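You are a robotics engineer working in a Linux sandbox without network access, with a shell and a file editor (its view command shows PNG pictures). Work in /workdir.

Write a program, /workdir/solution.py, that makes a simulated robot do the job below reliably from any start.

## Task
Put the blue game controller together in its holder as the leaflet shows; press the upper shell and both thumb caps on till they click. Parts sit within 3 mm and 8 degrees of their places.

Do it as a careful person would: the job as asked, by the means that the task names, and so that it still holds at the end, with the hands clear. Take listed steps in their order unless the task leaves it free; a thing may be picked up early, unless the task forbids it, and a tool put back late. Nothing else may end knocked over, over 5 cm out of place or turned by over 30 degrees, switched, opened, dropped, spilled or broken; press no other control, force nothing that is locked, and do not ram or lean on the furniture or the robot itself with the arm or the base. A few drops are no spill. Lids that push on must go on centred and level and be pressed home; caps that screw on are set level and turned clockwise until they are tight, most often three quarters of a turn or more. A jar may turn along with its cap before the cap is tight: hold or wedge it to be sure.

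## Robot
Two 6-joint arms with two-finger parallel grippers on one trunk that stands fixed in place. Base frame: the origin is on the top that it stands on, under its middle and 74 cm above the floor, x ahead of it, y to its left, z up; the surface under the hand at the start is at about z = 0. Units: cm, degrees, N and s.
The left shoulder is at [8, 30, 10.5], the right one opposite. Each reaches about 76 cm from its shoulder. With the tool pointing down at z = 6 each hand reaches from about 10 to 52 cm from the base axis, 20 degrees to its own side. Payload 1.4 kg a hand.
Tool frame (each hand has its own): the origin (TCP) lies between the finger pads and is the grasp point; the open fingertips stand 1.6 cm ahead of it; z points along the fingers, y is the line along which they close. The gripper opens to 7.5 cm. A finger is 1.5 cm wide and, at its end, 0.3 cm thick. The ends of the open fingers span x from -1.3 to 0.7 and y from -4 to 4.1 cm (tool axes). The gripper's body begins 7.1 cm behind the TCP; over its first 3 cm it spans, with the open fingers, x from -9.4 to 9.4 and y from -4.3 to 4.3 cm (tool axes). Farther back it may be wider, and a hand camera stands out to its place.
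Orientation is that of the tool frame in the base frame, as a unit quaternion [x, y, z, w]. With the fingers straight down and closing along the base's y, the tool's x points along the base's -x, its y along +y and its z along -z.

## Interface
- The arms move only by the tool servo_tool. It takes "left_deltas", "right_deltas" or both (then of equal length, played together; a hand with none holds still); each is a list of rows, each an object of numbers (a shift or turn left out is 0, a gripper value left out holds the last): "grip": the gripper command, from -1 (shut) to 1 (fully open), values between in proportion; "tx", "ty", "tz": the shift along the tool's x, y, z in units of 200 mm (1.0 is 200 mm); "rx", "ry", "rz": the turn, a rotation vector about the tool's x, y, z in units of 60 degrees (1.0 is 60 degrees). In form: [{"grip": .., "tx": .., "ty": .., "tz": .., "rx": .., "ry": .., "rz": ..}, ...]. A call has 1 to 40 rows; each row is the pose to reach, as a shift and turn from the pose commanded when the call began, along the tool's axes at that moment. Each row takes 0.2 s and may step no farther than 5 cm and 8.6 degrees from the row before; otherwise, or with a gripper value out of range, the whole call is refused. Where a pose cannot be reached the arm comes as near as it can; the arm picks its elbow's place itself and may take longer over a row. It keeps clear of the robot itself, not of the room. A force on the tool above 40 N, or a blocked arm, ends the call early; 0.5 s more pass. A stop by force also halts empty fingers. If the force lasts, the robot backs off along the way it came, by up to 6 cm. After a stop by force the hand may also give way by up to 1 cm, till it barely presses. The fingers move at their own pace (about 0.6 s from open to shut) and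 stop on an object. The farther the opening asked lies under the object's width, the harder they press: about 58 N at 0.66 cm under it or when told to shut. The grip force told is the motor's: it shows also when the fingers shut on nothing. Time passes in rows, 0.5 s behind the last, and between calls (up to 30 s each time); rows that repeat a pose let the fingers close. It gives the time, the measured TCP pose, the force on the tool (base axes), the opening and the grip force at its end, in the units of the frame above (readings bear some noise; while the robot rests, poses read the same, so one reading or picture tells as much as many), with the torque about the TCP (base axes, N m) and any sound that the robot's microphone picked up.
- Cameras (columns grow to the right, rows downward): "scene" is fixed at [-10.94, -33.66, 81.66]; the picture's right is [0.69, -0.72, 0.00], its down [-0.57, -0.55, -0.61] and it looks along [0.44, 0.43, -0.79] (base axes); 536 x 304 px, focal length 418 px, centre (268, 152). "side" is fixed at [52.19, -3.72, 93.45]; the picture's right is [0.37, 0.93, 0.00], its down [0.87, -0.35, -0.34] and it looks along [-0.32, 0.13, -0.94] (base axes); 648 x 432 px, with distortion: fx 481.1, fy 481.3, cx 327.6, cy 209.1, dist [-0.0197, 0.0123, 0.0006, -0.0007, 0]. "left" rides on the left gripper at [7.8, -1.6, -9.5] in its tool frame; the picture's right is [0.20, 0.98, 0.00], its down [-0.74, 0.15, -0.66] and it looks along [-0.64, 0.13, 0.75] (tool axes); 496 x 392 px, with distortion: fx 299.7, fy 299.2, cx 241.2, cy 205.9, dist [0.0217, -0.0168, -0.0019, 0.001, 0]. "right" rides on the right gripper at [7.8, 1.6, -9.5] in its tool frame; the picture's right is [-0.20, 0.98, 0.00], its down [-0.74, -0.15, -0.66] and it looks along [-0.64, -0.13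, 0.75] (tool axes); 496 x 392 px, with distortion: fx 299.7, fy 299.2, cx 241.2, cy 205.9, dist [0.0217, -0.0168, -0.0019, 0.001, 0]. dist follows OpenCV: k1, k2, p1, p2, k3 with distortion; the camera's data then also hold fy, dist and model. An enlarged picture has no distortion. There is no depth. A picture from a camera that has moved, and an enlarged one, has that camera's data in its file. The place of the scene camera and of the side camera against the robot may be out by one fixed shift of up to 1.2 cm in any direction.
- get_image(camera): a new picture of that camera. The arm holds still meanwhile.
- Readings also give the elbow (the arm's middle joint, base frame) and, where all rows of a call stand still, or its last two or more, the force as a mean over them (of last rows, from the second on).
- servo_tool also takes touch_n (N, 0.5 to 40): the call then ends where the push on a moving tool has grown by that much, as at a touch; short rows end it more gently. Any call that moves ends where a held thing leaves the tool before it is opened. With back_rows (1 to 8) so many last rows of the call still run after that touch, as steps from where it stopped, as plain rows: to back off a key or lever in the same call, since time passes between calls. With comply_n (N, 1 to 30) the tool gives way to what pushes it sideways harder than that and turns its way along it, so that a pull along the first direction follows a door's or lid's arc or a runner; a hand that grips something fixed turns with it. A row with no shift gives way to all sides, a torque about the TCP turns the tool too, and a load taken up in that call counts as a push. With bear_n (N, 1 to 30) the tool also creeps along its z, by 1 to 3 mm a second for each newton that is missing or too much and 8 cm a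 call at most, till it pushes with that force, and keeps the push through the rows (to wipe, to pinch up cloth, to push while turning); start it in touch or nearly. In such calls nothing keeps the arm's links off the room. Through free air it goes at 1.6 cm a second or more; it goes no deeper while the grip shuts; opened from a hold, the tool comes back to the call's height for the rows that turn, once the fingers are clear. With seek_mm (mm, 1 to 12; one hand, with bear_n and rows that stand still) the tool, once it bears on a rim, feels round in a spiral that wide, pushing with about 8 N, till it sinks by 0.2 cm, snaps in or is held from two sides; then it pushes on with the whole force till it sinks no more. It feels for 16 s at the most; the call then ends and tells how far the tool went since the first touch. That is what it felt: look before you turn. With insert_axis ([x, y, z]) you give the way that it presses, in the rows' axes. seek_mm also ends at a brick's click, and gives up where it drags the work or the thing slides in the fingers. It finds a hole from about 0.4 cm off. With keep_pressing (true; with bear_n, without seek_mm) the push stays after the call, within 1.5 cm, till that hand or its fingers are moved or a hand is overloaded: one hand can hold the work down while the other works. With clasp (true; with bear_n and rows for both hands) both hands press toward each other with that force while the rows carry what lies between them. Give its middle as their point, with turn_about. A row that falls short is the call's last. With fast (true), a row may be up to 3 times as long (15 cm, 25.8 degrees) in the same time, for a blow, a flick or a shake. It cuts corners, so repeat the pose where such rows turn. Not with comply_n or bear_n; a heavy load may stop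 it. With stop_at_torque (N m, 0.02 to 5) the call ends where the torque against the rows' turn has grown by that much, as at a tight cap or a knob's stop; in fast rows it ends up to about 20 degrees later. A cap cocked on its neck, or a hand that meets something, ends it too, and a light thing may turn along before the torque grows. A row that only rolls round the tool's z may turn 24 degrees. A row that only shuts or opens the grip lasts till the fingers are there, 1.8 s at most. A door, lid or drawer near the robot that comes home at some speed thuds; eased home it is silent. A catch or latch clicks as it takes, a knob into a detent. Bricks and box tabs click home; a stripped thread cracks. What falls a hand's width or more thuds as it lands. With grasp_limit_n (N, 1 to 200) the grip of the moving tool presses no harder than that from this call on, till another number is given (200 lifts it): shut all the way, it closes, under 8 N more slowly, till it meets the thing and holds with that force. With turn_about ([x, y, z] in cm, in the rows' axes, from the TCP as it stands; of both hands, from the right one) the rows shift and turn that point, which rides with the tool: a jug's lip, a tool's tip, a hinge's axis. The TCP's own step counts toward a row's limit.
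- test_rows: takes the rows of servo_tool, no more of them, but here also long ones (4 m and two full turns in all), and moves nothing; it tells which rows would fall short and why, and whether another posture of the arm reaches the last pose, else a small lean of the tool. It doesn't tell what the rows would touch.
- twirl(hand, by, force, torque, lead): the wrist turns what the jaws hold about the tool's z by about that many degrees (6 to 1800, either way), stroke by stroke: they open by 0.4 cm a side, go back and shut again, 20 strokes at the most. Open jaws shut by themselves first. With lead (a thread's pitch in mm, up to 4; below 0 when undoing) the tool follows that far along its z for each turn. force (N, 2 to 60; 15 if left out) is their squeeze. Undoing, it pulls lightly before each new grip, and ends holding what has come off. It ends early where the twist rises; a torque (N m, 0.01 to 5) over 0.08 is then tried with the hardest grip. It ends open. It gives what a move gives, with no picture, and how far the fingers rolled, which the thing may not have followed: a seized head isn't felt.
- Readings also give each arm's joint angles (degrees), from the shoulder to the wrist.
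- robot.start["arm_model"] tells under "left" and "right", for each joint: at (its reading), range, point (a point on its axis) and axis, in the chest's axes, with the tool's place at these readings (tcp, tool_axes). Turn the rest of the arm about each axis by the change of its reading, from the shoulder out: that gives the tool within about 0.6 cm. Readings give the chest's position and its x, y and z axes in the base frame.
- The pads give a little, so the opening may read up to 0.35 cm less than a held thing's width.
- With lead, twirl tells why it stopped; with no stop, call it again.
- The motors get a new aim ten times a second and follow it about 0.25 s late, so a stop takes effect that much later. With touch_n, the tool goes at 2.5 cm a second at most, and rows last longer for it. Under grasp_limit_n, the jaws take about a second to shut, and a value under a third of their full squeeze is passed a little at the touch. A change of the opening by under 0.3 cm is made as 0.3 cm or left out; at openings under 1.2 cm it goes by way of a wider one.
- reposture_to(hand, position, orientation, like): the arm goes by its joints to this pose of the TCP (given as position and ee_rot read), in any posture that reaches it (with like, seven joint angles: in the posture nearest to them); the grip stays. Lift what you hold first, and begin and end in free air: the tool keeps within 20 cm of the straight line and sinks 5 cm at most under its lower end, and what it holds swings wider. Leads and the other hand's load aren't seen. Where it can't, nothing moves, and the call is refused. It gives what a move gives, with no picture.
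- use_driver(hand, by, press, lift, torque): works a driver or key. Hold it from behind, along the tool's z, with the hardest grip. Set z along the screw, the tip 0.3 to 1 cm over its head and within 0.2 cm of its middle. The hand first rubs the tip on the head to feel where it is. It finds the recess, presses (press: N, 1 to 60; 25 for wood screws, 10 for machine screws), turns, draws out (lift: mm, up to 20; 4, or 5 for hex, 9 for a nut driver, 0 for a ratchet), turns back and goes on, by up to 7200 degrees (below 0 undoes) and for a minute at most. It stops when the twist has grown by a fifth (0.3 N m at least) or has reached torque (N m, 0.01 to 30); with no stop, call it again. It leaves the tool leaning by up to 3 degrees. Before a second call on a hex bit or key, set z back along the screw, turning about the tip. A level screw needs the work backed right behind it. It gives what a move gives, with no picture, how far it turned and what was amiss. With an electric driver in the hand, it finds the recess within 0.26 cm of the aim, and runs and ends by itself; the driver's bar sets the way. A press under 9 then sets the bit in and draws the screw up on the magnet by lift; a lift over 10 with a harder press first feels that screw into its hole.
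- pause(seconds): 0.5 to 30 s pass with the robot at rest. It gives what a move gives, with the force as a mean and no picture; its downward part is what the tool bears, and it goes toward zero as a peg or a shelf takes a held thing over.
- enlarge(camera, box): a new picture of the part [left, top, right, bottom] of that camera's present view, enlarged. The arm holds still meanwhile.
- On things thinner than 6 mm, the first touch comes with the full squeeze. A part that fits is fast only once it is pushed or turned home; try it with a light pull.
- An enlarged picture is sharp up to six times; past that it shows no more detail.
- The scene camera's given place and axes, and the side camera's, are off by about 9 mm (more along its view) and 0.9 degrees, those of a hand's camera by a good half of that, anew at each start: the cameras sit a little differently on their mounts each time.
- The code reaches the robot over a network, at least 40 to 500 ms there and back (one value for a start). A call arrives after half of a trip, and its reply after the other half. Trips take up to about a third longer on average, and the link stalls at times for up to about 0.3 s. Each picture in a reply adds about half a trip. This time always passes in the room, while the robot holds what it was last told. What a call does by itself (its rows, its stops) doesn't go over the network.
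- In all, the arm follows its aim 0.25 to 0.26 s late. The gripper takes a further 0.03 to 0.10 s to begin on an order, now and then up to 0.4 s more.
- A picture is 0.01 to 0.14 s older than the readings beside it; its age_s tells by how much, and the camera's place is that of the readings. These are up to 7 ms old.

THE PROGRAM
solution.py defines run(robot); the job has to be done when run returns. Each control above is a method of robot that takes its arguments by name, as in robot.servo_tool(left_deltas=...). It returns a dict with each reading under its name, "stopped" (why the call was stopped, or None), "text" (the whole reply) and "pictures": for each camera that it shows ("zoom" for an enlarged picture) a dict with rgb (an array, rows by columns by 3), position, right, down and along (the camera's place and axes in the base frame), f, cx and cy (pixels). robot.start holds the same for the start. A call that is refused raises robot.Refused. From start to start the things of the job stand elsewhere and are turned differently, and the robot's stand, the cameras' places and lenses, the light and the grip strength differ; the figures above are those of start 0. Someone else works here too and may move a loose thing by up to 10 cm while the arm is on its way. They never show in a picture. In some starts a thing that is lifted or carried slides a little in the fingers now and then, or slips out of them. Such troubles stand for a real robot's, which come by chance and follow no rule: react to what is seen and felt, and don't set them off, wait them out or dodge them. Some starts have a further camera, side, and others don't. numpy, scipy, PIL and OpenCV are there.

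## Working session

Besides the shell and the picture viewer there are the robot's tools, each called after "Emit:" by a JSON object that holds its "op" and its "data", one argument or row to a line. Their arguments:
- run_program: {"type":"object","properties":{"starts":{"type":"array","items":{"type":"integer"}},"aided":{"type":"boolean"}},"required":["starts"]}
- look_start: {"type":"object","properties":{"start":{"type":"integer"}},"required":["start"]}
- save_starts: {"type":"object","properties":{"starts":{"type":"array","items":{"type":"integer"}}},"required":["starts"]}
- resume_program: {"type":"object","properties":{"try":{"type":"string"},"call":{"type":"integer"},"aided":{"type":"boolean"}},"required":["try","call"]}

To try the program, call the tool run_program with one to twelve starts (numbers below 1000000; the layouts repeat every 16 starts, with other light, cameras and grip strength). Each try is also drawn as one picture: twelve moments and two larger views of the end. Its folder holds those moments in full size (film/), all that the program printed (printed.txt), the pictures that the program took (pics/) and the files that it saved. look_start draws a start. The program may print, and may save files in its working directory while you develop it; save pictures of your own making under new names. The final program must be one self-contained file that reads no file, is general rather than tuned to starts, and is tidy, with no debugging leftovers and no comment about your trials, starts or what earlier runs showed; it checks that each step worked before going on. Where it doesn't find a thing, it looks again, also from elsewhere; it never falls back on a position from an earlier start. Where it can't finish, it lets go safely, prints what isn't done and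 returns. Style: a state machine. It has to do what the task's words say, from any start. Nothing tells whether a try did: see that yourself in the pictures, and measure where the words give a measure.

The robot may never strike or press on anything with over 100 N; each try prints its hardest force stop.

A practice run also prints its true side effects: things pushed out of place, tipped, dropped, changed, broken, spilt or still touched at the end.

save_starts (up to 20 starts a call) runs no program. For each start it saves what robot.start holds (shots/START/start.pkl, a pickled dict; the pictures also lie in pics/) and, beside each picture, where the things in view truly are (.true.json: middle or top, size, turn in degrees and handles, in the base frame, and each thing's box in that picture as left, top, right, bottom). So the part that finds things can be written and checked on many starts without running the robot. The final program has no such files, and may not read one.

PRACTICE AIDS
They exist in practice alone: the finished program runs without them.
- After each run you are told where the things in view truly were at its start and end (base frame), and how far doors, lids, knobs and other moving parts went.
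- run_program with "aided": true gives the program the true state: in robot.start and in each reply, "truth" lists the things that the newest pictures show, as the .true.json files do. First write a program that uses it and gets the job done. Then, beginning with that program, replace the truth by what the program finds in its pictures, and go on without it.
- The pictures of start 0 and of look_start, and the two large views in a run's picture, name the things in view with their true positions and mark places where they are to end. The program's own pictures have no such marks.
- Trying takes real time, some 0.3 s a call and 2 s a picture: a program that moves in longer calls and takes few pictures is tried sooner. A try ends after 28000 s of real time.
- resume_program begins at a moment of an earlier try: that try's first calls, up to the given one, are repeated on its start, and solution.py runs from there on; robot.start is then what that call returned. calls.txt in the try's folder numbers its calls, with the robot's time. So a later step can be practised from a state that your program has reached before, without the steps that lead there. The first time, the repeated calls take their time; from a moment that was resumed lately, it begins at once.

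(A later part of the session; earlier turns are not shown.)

```bash
cd /workdir; ls; wc -l src/*.py solution.py; cat runs/061_start154/printed.txt | head -30; head -20 runs/061_start154/calls.txt | cut -c1-200; ls runs/061_start154/pics | head -20
```

```text
__pycache__
build.sh
dev
lg
lgc
mont.py
pics
runs
shots
solution.py
src
start0
tools_montage.py
tools_truth.py
    80 src/a_head.py
   109 src/b_mesh.py
   119 src/c_models.py
   282 src/d_fit.py
   278 src/e_arm.py
   179 src/f_room.py
   157 src/g_parts.py
   344 src/h_bench.py
   184 src/i_plan.py
   572 src/j_job.py
  2304 solution.py
  4608 total
lower shell: no free way
lower shell: no free way
lower shell: no free way
lower shell: no free way
lower shell: no free way
lower shell: no free way
lower shell: no free way
lower shell: no free way
lower shell: no free way
lower shell: no free way
lower shell: no free way
lower shell: no free way
lower shell: no free way
lower shell: no free way
lower shell: no free way
lower shell: no free way
lower shell: no free way
lower shell: no free way
lower shell: no free way
lower shell: no free way
lower shell: no free way
not done: red motor, yellow motor, battery, board, key row, cross key, upper shell, left thumb cap, right thumb cap
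1 0.2 s get_image
2 0.6 s enlarge
3 1.3 s get_image
4 1.6 s enlarge
5 2.4 s get_image
6 2.8 s enlarge
7 4.5 s enlarge
8 6.3 s get_image
9 6.6 s enlarge
10 7.3 s get_image
11 7.7 s enlarge
12 8.4 s get_image
13 8.7 s enlarge
14 10.4 s enlarge
15 12.1 s get_image
16 12.4 s enlarge
17 13.3 s get_image
18 13.6 s enlarge
19 14.4 s get_image
20 14.7 s enlarge
000_left.json
000_left.png
000_right.json
000_right.png
000_scene.json
000_scene.png
000_side.json
000_side.png
001_left.json
001_left.png
002_zoom.json
002_zoom.png
003_right.json
003_right.png
004_zoom.json
004_zoom.png
005_scene.json
005_scene.png
006_zoom.json
006_zoom.png
```

```bash
cd /workdir; cat src/j_job.py
```

```text
# ---------------------------------------------------------------- the state machine

class Job:
    """Each state is a method that does one step, checks it and returns the next state.

    `part` is the next one to be built in, `cover` one that has to make way first, and `grip` the
    pose of the held part in the tool's frame.  `unsettled` tells that something has gone wrong
    at the holder, so that what is built has to be looked over.  `looks` are the ones that are
    left to take in a search which is under way.
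    """

    def __init__(self, robot):
        self.link = Link(robot)
        self.bench = Bench(self.link)
        self.hand, self.part = self.bench.left, self.bench.shell
        self.cover = self.move = self.grip = self.looks = None
        self.placed = self.unsettled = False

    def run(self):
        state = self.find_holder
        while state is not None:
            try:
                state = state()
            except (Setback, ValueError) as setback:
                print(f"{self.part.name}: {setback}")
                self.part.setbacks += 1
                state = self.recover if self.part.setbacks <= 20 else self.give_up

    # ------------------------------------------------ states: finding things

    def find_holder(self):
        bench = self.bench
        for hand in (bench.left, bench.right):
            hand.calibrate()
        for _ in range(3):
            if any(bench.find_holder(camera) for camera in (*bench.cameras, bench.left, bench.right)):
                return self.take_bearings
            for hand in (bench.left, bench.right):
                hand.go(raised(hand.pose, 6))
        print("the holder isn't in sight")
        return self.give_up

    def take_bearings(self):
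        """Look at the holder from above, and from now on reckon with the place that the hand sees."""
        bench, hand = self.bench, self.bench.left
        if not any(self.overlook_holder(yaw) for yaw in (0, -40, 40)):
            print("the hand camera doesn't show the holder")
            return self.give_up
        bench.put_holder(flat(*(hand.read - hand.pose)[:2, 3]) @ bench.holder)
        hand.error[:2] = 0
        hand.set_fingers(0)
        bench.find_leaflet(hand)
        return self.survey

    def survey(self):
        """Look over the whole work area, for the parts and for free room."""
        self.bench.search(self.bench.left)
        for count, hand in enumerate(self.tour(self.bench.work_area(), 8), 1):
            self.bench.search(hand)
            if count >= 3 and not self.bench.missing():
                break
        return self.next_part

    def next_part(self):
        part = next((part for part in self.bench.parts if part.name not in self.bench.built), None)
        if part is None:
            return self.finish
        self.turn_to(part)
        return self.plan

    def search(self):
        """Look on for the part; if it doesn't show, clear away what may cover it."""
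        bench, part = self.bench, self.part
        looks, self.looks = self.looks or self.looks_around(self.hand.pose[:3, 3]), None
        for _ in looks:
            if part.pose is not None:
                self.looks = looks
                return self.plan
        covers = [other for other in bench.lying() if other.broad and not other.shifted]
        self.cover = max(covers, key=lambda other: (other.pose[2, 3], -other.size[0]), default=None)
        if self.cover is None:
            part.setbacks += 5
            bench.lose(part)
            raise Setback("not found")
        return self.plan

    def review(self):
        """See that the parts which are built in still sit in their places."""
        for part in self.bench.exposed():
            self.confirm(part)
        self.unsettled = False
        return self.next_part

    # ------------------------------------------------ states: fetching a part

    def plan(self):
        if self.cover is None or self.cover.pose is None:
            if self.part.pose is None:
                return self.search
            self.cover = self.bench.lying_on(self.part)
        part = self.cover or self.part
        if self.unsettled and part is self.part and not self.bench.over_holder(apply(part.pose, part.middle)):
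            return self.review
        self.choose_move(part)
        return self.approach

    def approach(self):
        """Hover over the part, and see that it still lies there and can be taken as planned."""
        bench, part, hand = self.bench, self.move.part, self.move.hand
        self.travel(hand, self.hovering(self.move.source @ self.move.grasp), self.move.opening)
        if not hand.calibrated:
            hand.calibrate()
        middle = apply(part.pose, part.middle)
        if bench.over_holder(middle):
            self.anchor_at_holder(1.5)
        fit = bench.locate(hand, hand.look(middle, norm(part.size) + 6), part, middle, 3.0, anyhow=True)
        if not part.shown_by(fit) or bench.is_built(part, fit.pose):
            part.pose = None
            part.false_places.append(middle)
            part.failed_grasps += [self.move.source @ self.move.grasp] * part.fallen
            raise Setback(f"the {part.name} isn't where it was seen")
        self.looks = None
        self.take_note(fit)
        astray = (middle - apply(part.pose, part.middle)) * (1, 1, 0)
        if norm(astray) < 2.5 and not bench.over_holder(middle):
            hand.shift(astray / 2)
            part.pose = pose(astray / 2) @ part.pose
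        part.approaches += 1
        bench.chart(hand, hand.look())
        if bench.lying_on(part) is not None:
            self.cover = bench.lying_on(part)
            return self.plan
        self.choose_move(part)
        if not self.move.at_hand():
            return self.approach
        if not hand.reaches(self.move.source @ self.move.grasp):
            part.failed_grasps.append(self.move.source @ self.move.grasp)
            return self.plan
        return self.come_down

    def come_down(self):
        """Lower the fingers round the part in stages, with a look after each."""
        bench, hand, move, part = self.bench, self.hand, self.move, self.move.part
        part.pose = move.source
        tips = lowest_tip(part.pose @ move.grasp, move.opening)
        top = apply(part.pose, part.outline)[:, 2].max()
        for rise in (max(top + 1.5, HOVER - 1) - tips, top + 0.6 - tips, 0.1):
            self.check(hand.go(backed(part.pose @ move.grasp, rise), move.opening, pace=3.0 if rise > 1.5 else 1.0))
            middle = apply(part.pose, part.middle)
            view = hand.look(middle, norm(part.size) + 1)
            slack = bench.slack(hand, part, None if bench.lies_flat(part, part.pose) else 3)
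            fit = close_fit([view], part.mesh, part.pose, slack, bench.surroundings(hand, view, middle), 0.6)
            if fit.score < 0.25:
                part.pose = None
                raise Setback(f"the {part.name} has gone from under the hand")
            self.take_note(fit)
        self.check(hand.settle(part.pose @ move.grasp))
        return self.grasp if move.pull is None else self.rake

    def rake(self):
        """Draw the part over the table."""
        hand, move, start = self.hand, self.move, self.hand.put_right(self.hand.aim)
        hand.go(pose(move.pull) @ start, pace=0.6, gain=0.0)
        move.part.pose = pose(0.85 * (hand.pose - start)[:3, 3] * (1, 1, 0)) @ move.part.pose
        hand.go(pose(0.92 * move.pull) @ start, gain=0.0)
        self.withdraw()
        return self.plan

    def grasp(self):
        """Shut the fingers and lift the part."""
        hand, move, part = self.hand, self.move, self.move.part
        hand.set_fingers(0, grasp_limit_n=12 if part.soft else 30)
        self.grip = move.hold.squared(inv(hand.pose) @ part.pose)
        part.pose, part.approaches = None, 0
        if not (self.holding() and self.fit_held([self.view_of_held()], shift=(0.2, 0.2, 0.06))):
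            part.failed_grasps.append(move.source @ move.grasp)
            self.let_go(move.opening)
            self.bench.lose(part)
            raise Setback(f"the fingers didn't get hold of the {part.name}")
        self.check(hand.go(self.hovering(hand.pose), pace=1.5, gain=0.0))
        self.check_hold()
        return self.carry if move.spot is None else self.set_aside

    def set_aside(self):
        """Set the part down on a free spot."""
        bench, hand, move, part = self.bench, self.hand, self.move, self.move.part
        for _ in range(3):
            self.travel(hand, self.hovering(move.spot @ inv(self.grip)))
            self.check_hold()
            held = block(hand.pose @ self.grip, part.mesh.points.min(0), part.mesh.points.max(0))
            bench.chart(hand, hand.look(), [held])
            free = at_cells(bench.taken, apply(move.spot, part.outline)).mean() < 0.1
            if free or not Planner(bench, part).relay([move]):
                break
        self.fit_held([self.view_of_held()])
        goal = move.spot @ inv(self.grip)
        goal = raised(goal, max(0.2 - lowest_tip(goal, 0), 0))
        self.check(hand.settle(raised(goal, 1.0), within=0.15, pace=1.5))
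        hand.go(raised(goal, -0.45), pace=0.3, gain=0.0)
        self.check_hold()
        rotation = move.spot[:3, :3] if tilt_of(move.spot) > TIPPED else turn((0, 0, yaw_of(move.spot)))
        part.pose = flat(*self.held_middle()[:2]) @ part.resting(rotation)
        part.shifted, self.cover = True, None
        self.let_go(move.opening)
        return self.plan

    # ------------------------------------------------ states: seating a part

    def carry(self):
        self.travel(self.hand, self.hovering(self.over_seat(0)))
        self.measure()
        return self.insert

    def insert(self):
        """Line the part up just over its seat and lower it; where it catches, try again."""
        hand, part = self.hand, self.part
        hover = part.entry + 0.3
        self.check(hand.go(self.over_seat(hover + 0.3), pace=1.0))
        for gain in (0.9, 0.7, 0.5, 0.5):
            self.check(hand.go(self.over_seat(hover), gain=gain))
            miss = self.measure()
            if gain < 0.9 and norm(miss[:2]) < 0.08 and norm(miss[3:]) < 1.0:
                break
        gain = 0.4
        for attempt in range(12):
            aside = flat(yaw=137 * attempt) @ flat(0.02 * max(attempt - 3, 0))
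            hand.go(pose(aside[:3, 3]) @ self.over_seat(hover), gain=gain)
            hand.go(pose(aside[:3, 3]) @ self.over_seat(part.home - 0.62), pace=0.4, gain=0.0)
            if self.link.clicks:
                return self.release
            miss = self.measure()
            if miss[2] < part.home and norm(miss[:2]) < 0.24:
                return self.release
            gain = np.array([0.5, 0.5, 0, 0, 0, 0.5])
        raise Setback("it doesn't go into its seat")

    def release(self):
        self.hand.go(self.over_seat(0.1), gain=0.0)
        self.let_go(self.move.hold.width + 0.6)
        self.placed, self.part.pressings = True, 0
        return self.inspect

    def inspect(self):
        """See that the part sits in its place, and that it has clicked if it should."""
        bench, part = self.bench, self.part
        clicked = bool(part.presses and self.link.clicks)
        seated, seen_at = self.examine(part)
        if not (seated or clicked):
            self.placed = False
            bench.lose(part, seen_at)
            raise Setback("it isn't in its place")
        if clicked or not part.presses:
            bench.set_built(part, True)
            self.unsettled |= any(later.name in bench.built for later in bench.parts[bench.parts.index(part) + 1:])
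            return self.review if self.unsettled else self.next_part
        if part.pressings <= len(part.presses):
            return self.press
        self.placed, part.pose = False, self.seat(part)
        raise Setback("it doesn't click")

    def press(self):
        """Press the part from above with the fingertips, harder and harder until it clicks."""
        hand, part = self.hand, self.part
        hold, touch = self.easiest(part, part.presses[part.pressings % len(part.presses)])
        part.pressings += 1
        if angle_between(hand.pose, touch) > 20:
            self.travel(hand, raised(touch, 3.0))
            self.sight_seat(part)
        hand.set_fingers(hold.width, grasp_limit_n=20)
        self.check(hand.settle(raised(touch, 0.7), pace=1.0))
        hand.go(touch, pace=0.3, gain=0.0)
        start, joints = hand.put_right(hand.aim), hand.joints
        for force in np.r_[3:30:3, 30:44]:
            if self.link.clicks or hand.go(nudged(start, hand.arm.lead(joints, (0, 0, -force))), pace=0.25, gain=0.0):
                break
        hand.go(start, pace=0.5, gain=0.0)
        hand.go(self.hovering(raised(touch, 2.0)), pace=1.0, gain=0.0)
        return self.inspect

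    # ------------------------------------------------ states: setbacks and the end

    def recover(self):
        """After a setback: get the hand clear, and go on from what there is."""
        bench, hand, move = self.bench, self.hand, self.move
        if bench.relief is None or move is None:
            return self.find_holder
        self.unsettled |= bench.over_holder(hand.pose[:3, 3], 4.0)
        if self.grip is not None and self.link.clicks and move.part.presses:
            return self.release
        if self.grip is not None:
            hand.set_fingers(0)
            if self.holding():
                hand.go(self.hovering(hand.pose), pace=1.0, gain=0.0)
                if not Planner(bench, move.part).relay([move]):
                    move.spot = move.source
                return self.set_aside
            print(f"{move.part.name}: slipped out of the fingers")
            self.grip = None
            bench.lose(move.part)
        elif move.part.pose is not None and move.at_hand():
            move.part.failed_grasps.append(move.source @ move.grasp)
        self.withdraw()
        return self.inspect if self.placed else self.plan

    def give_up(self):
        """Put down what is held, and tell what isn't done."""
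        hand = self.hand
        with contextlib.suppress(Setback, ValueError):
            if self.grip is not None:
                if self.holding():
                    self.travel(hand, self.hovering(self.move.source @ self.move.grasp))
                    hand.go(self.move.source @ self.move.grasp, pace=0.5, touch_n=8)
                self.let_go(self.move.opening)
            if self.move is not None:
                self.withdraw()
        print("not done:", ", ".join(part.name for part in self.bench.parts if part.name not in self.bench.built))
        return None

    def finish(self):
        self.confirm(self.bench.shell)
        with contextlib.suppress(Setback):
            self.travel(self.hand, self.hand.home, FULL_OPENING)
        print("the controller is assembled")
        return None

    # ------------------------------------------------ moving

    def turn_to(self, part):
        self.part, self.placed, self.looks, self.link.clicks = part, False, None, 0

    @staticmethod
    def check(stopped):
        if stopped:
            raise Setback(stopped)

    def holding(self):
        width = self.move.hold.width
        return max(width - (0.9 if self.move.part.soft else 0.55), 0.15) < self.hand.opening < width + 0.65

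    def check_hold(self):
        if not self.holding():
            raise Setback(f"the fingers stand {self.hand.opening:.1f} cm apart, not {self.move.hold.width:.1f}")

    def choose_move(self, part):
        part.moves += 1
        move = Planner(self.bench, part).choose(to_seat=part is self.part and not self.unsettled)
        if move is None or part.moves > 60:
            middle = apply(part.pose, part.middle)
            self.looks = itertools.chain(self.looks_near(middle), self.looks or self.looks_around(middle))
            part.pose = self.cover = None
            raise Setback(f"no way to fetch the {part.name}")
        self.move = move

    def easiest(self, part, holds):
        """The hold that suits the arm best at a part's seat, and the tool's pose there."""
        room = self.bench.room(self.bench.left)
        options = [(hold, self.seat(part) @ hold.tool()) for hold in holds]
        return min(options, key=lambda option: room.cost(option[1], option[0].width + 1, 2.0))

    def hovering(self, tool):
        """The pose over a tool pose at which the fingers and what they hold clear all things on the table."""
        low = apply(tool, (0, 0, FINGER_TIP))[2]
        if self.grip is not None:
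            low = min(low, apply(tool @ self.grip, self.move.part.outline)[:, 2].min())
        tops = [apply(part.pose, part.outline)[:, 2].max() + 1.5 for part in self.bench.lying()]
        return backed(tool, max(max(self.bench.assembly_height() + 2.0, HOVER, *tops) - low, 0.0))

    def travel(self, hand, goal, opening=None):
        """Take a hand to a pose over the table; the other one goes home first."""
        if hand is not self.hand:
            self.travel(self.hand, self.hand.home, FULL_OPENING)
            self.hand = hand
        way = self.bench.room(hand).route(goal, opening or hand.opening)
        if way is None:
            if self.grip is None and self.move is not None:
                self.move.part.failed_grasps.append(self.move.source @ self.move.grasp)
            raise Setback("no free way")
        self.check(hand.play(way, opening) or hand.go(goal))

    def let_go(self, opening):
        self.grip = None
        self.hand.set_fingers(opening)
        self.withdraw()

    def withdraw(self):
        """Draw the fingers out along their length."""
        hand = self.hand
        if self.hovering(hand.pose)[2, 3] > hand.pose[2, 3] + 0.7:
            hand.go(backed(hand.pose, 1.5), pace=0.75, gain=0.0)
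            hand.go(self.hovering(hand.pose))

    # ------------------------------------------------ looking

    def tour(self, unseen, stops):
        """Take the hands round until their cameras have had some cells in view."""
        for _ in range(stops):
            viewpoint = self.bench.viewpoint(unseen)
            if viewpoint is None:
                return
            hand, goal, shown = viewpoint
            self.travel(hand, goal, FULL_OPENING)
            unseen &= ~shown
            yield hand

    def looks_around(self, point):
        """Look for the part in one way after the other, beginning about a point.  One that has gone
        from its place and doesn't show upright nearby may have tipped over, and in the end even
        be propped up by something."""
        bench, part = self.bench, self.part
        on_holder = self.looks_at_holder(point)
        self.hand.set_fingers(FULL_OPENING)
        yield bench.search(self.hand)
        if bench.over_holder(point, 2.0):
            yield from on_holder
        yield from self.looks_near(point)
        yield from map(bench.search, bench.cameras)
        if part.moves and not part.fallen:
            bench.lose(part)
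            yield from self.looks_near(point)
        yield from on_holder
        yield from map(bench.search, itertools.chain(self.tour(bench.work_area(12), 12), bench.cameras))
        if part.fallen:
            self.unsettled, part.tipped, part.propped = True, part.tipped + part.propped, []
            yield from self.looks_at_holder(point)
            yield from self.looks_near(point)

    def looks_near(self, point):
        nearby = self.bench.table & (np.linalg.norm(CELLS[..., :2] - point[:2], axis=-1) < 13)
        return map(self.bench.search, self.tour(nearby, 3))

    def looks_at_holder(self, point):
        for yaw in (0, -50) if self.part.fallen and self.unsettled else ():
            self.overlook_holder(yaw, back=3.5)
            yield self.bench.search_holder(self.bench.left, self.part, point)

    def overlook_holder(self, yaw, back=0.0):
        """Take the left hand high over the holder, and tell whether it shows there."""
        hand = self.bench.left
        self.travel(hand, self.bench.overlook(yaw, back), FULL_OPENING)
        if not hand.calibrated:
            hand.calibrate()
        return self.anchor_at_holder(6.0)

    def anchor_at_holder(self, radius):
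        fit = self.bench.sight_holder(self.hand, self.hand.look(), radius)
        if fit is not None:
            self.hand.anchor(fit, self.bench.holder)
        return fit is not None

    def take_note(self, fit):
        """Take over a close fit of the part.  If it lies on the table, that also tells the hand's error."""
        bench, hand, part, before = self.bench, self.hand, self.move.part, self.hand.pose
        low = apply(fit.pose, part.outline)[:, 2].min()
        if bench.lies_flat(part, fit.pose, max(hand.doubt[1] / 1.8, 1.0)):
            hand.anchor(fit, flat(*fit.pose[:2, 3], 0, yaw_of(fit.pose)))
            hand.shift((before - hand.pose)[:3, 3] * (1, 1, 0))
        elif (low < 0.3 or not part.broad) and not bench.over_holder(apply(fit.pose, part.middle)):
            hand.shift((0, 0, -low))
        part.pose = hand.pose @ inv(before) @ fit.pose

    def seat(self, part):
        return self.bench.holder @ part.seat

    def anchor_at_guides(self, part, views, in_front):
        """Put the hand's pose right by the things round a part's seat, if the views show them."""
        bench, hand = self.bench, self.hand
        guides, others = bench.assembly(part.guides)
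        others += hand.in_front() + [in_front]
        fit = close_fit(views, guides, bench.holder, (1, 1, *hand.doubt, 3), others)
        for enough, radius, heights in ((0.55, 2.0, [0]), (0.36, 6.0, [0]), (0.53, 2.0, [-1, 1])):
            if fit.score < enough:
                guesses = [bench.holder @ flat(z=z, yaw=yaw) for z in heights for yaw in range(-6, 7, 3)]
                doubt = np.maximum(hand.doubt, radius * np.array([0.1, 0.5, 0.5]))
                for _, start in sweep(views[0], guides, guesses, radius, others):
                    other = close_fit(views, guides, start, (1, 1, *doubt, 3), others)
                    fit = other if other.score > fit.score + 0.04 * len(heights) else fit
        if fit.score > 0.3:
            hand.anchor(fit, bench.holder)
        return fit.score > 0.3

    def sight_seat(self, part):
        """Give a close view of a part's seat, or None if the things round it don't show."""
        hand = self.hand
        hand.set_fingers(FULL_OPENING)
        views = [hand.look(), hand.look(apply(self.seat(part), part.middle), norm(part.size) + 3)]
        if not self.anchor_at_guides(part, views, (part.mesh, self.seat(part))):
            return None
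        views[1].pose = hand.pose @ hand.mount
        return views[1]

    def examine(self, part):
        """Whether the part shows in its seat, and its pose if it shows at all.  One that has yet to
        click may stand a little proud."""
        view, seat = self.sight_seat(part), self.seat(part)
        if view is None:
            return False, None
        others = self.hand.in_front() + [(self.bench.assembly()[0], self.bench.holder)]
        fit = close_fit([view], part.mesh, seat, (0.2, 0.2, 0.2, 3, 3, 0.01 if part.round else 3), others)
        seen, expected = (apply(T, part.middle) for T in (fit.pose, seat))
        along_sight = reckoned(seen, view.pose[:3, 3], expected, (0.06, 0.06, 0.3), part.depth_doubt)
        miss = step_between(seat, along_sight @ fit.pose)
        seated = norm(miss[:2]) < 0.22 and abs(miss[2]) < (0.5 if part.presses else 0.2) and norm(miss[3:]) < 6
        return seated and fit.score > 0.3, fit.pose if part.shown_by(fit) else None

    def confirm(self, part):
        """Look whether a part that has been built in is still in its seat; if not, it is the next to be built in."""
        bench = self.bench
        above = bench.overlook(0) if part is bench.shell else self.hovering(self.easiest(part, part.holds)[1])
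        self.travel(bench.left, above, FULL_OPENING)
        bench.set_built(part, False)
        seated, seen_at = self.examine(part)
        if not seated:
            self.turn_to(part)
            bench.lose(part, seen_at)
            raise Setback("it has been knocked out of its place")
        bench.set_built(part, True)

    # ------------------------------------------------ the held part

    def over_seat(self, height):
        """The tool's pose at which the held part is so high over its seat."""
        return raised(self.seat(self.part), height) @ inv(self.grip)

    def held_middle(self):
        return apply(self.hand.pose @ self.grip, self.move.part.middle)

    def view_of_held(self):
        return self.hand.look(self.held_middle(), norm(self.move.part.size) + 1)

    def held_mesh(self):
        """The held part's shape: a soft one is squashed between the pads."""
        part, across = self.move.part, self.grip[1, :3]
        if not part.soft:
            return part.mesh
        squash = 1 - (self.hand.opening + 0.08) / self.move.hold.width
        return joined([(part.mesh, pose(rotation=np.eye(3) - squash * np.outer(across, across)))])

    def fit_held(self, views, others=(), shift=(0.05, 0.05, 0.2)):
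        """See how the part sits in the fingers, if it shows.  It may have slid by `shift` since the last look."""
        hand, part, pinch = self.hand, self.move.part, self.move.hold.pinch
        expected, mesh, others = hand.pose @ self.grip, self.held_mesh(), hand.in_front() + list(others)
        pivot, slack = apply(expected, pinch), (0.3, 0.3, 0.3, *((0.7, 0.7, 0.01) if part.round else (1, 1, 3)))
        fit = close_fit(views, mesh, expected, slack, others)
        if fit.score < 0.5:
            swings = [pose(pivot, turn(hand.pose[:3, 1] * angle)) @ pose(-pivot) for angle in range(-30, 31, 5)]
            swung = [swing @ expected for swing in swings]
            slid = close_fit(views, mesh, best_fit(views[0], mesh, swung, 1.0, slack, others).pose, slack, others)
            if slid.score > max(fit.score + 0.08, 0.45) and slid.score * slid.count > fit.score * fit.count:
                fit, shift = slid, np.maximum(shift, 0.12)
        if fit.score < 0.2:
            return None
        along_sight = reckoned(apply(fit.pose, pinch), views[0].pose[:3, 3], pivot, shift, part.depth_doubt)
        self.grip = inv(hand.pose) @ along_sight @ fit.pose
        return fit

    def measure(self):
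        """Fit the held part and its guides in the same pictures.  Gives the step from its seat to the part."""
        bench, hand, part = self.bench, self.hand, self.part
        self.check_hold()
        views = [hand.look(), hand.look(apply(hand.pose @ self.grip, part.focus), part.field)]
        held = self.fit_held(views[::-1] if part.broad else views[1:], [(bench.assembly()[0], bench.holder)])
        if held is None:
            raise Setback("it doesn't show between the fingers")
        if tilt_of(self.move.grasp @ self.grip) > 11 or held.score < 0.33:
            raise Setback("it has shifted in the fingers")
        if not self.anchor_at_guides(part, views, (self.held_mesh(), held.pose)):
            raise Setback("the holder doesn't show as it should")
        return step_between(self.seat(part), hand.pose @ self.grip)


def run(robot):
    Job(robot).run()
```

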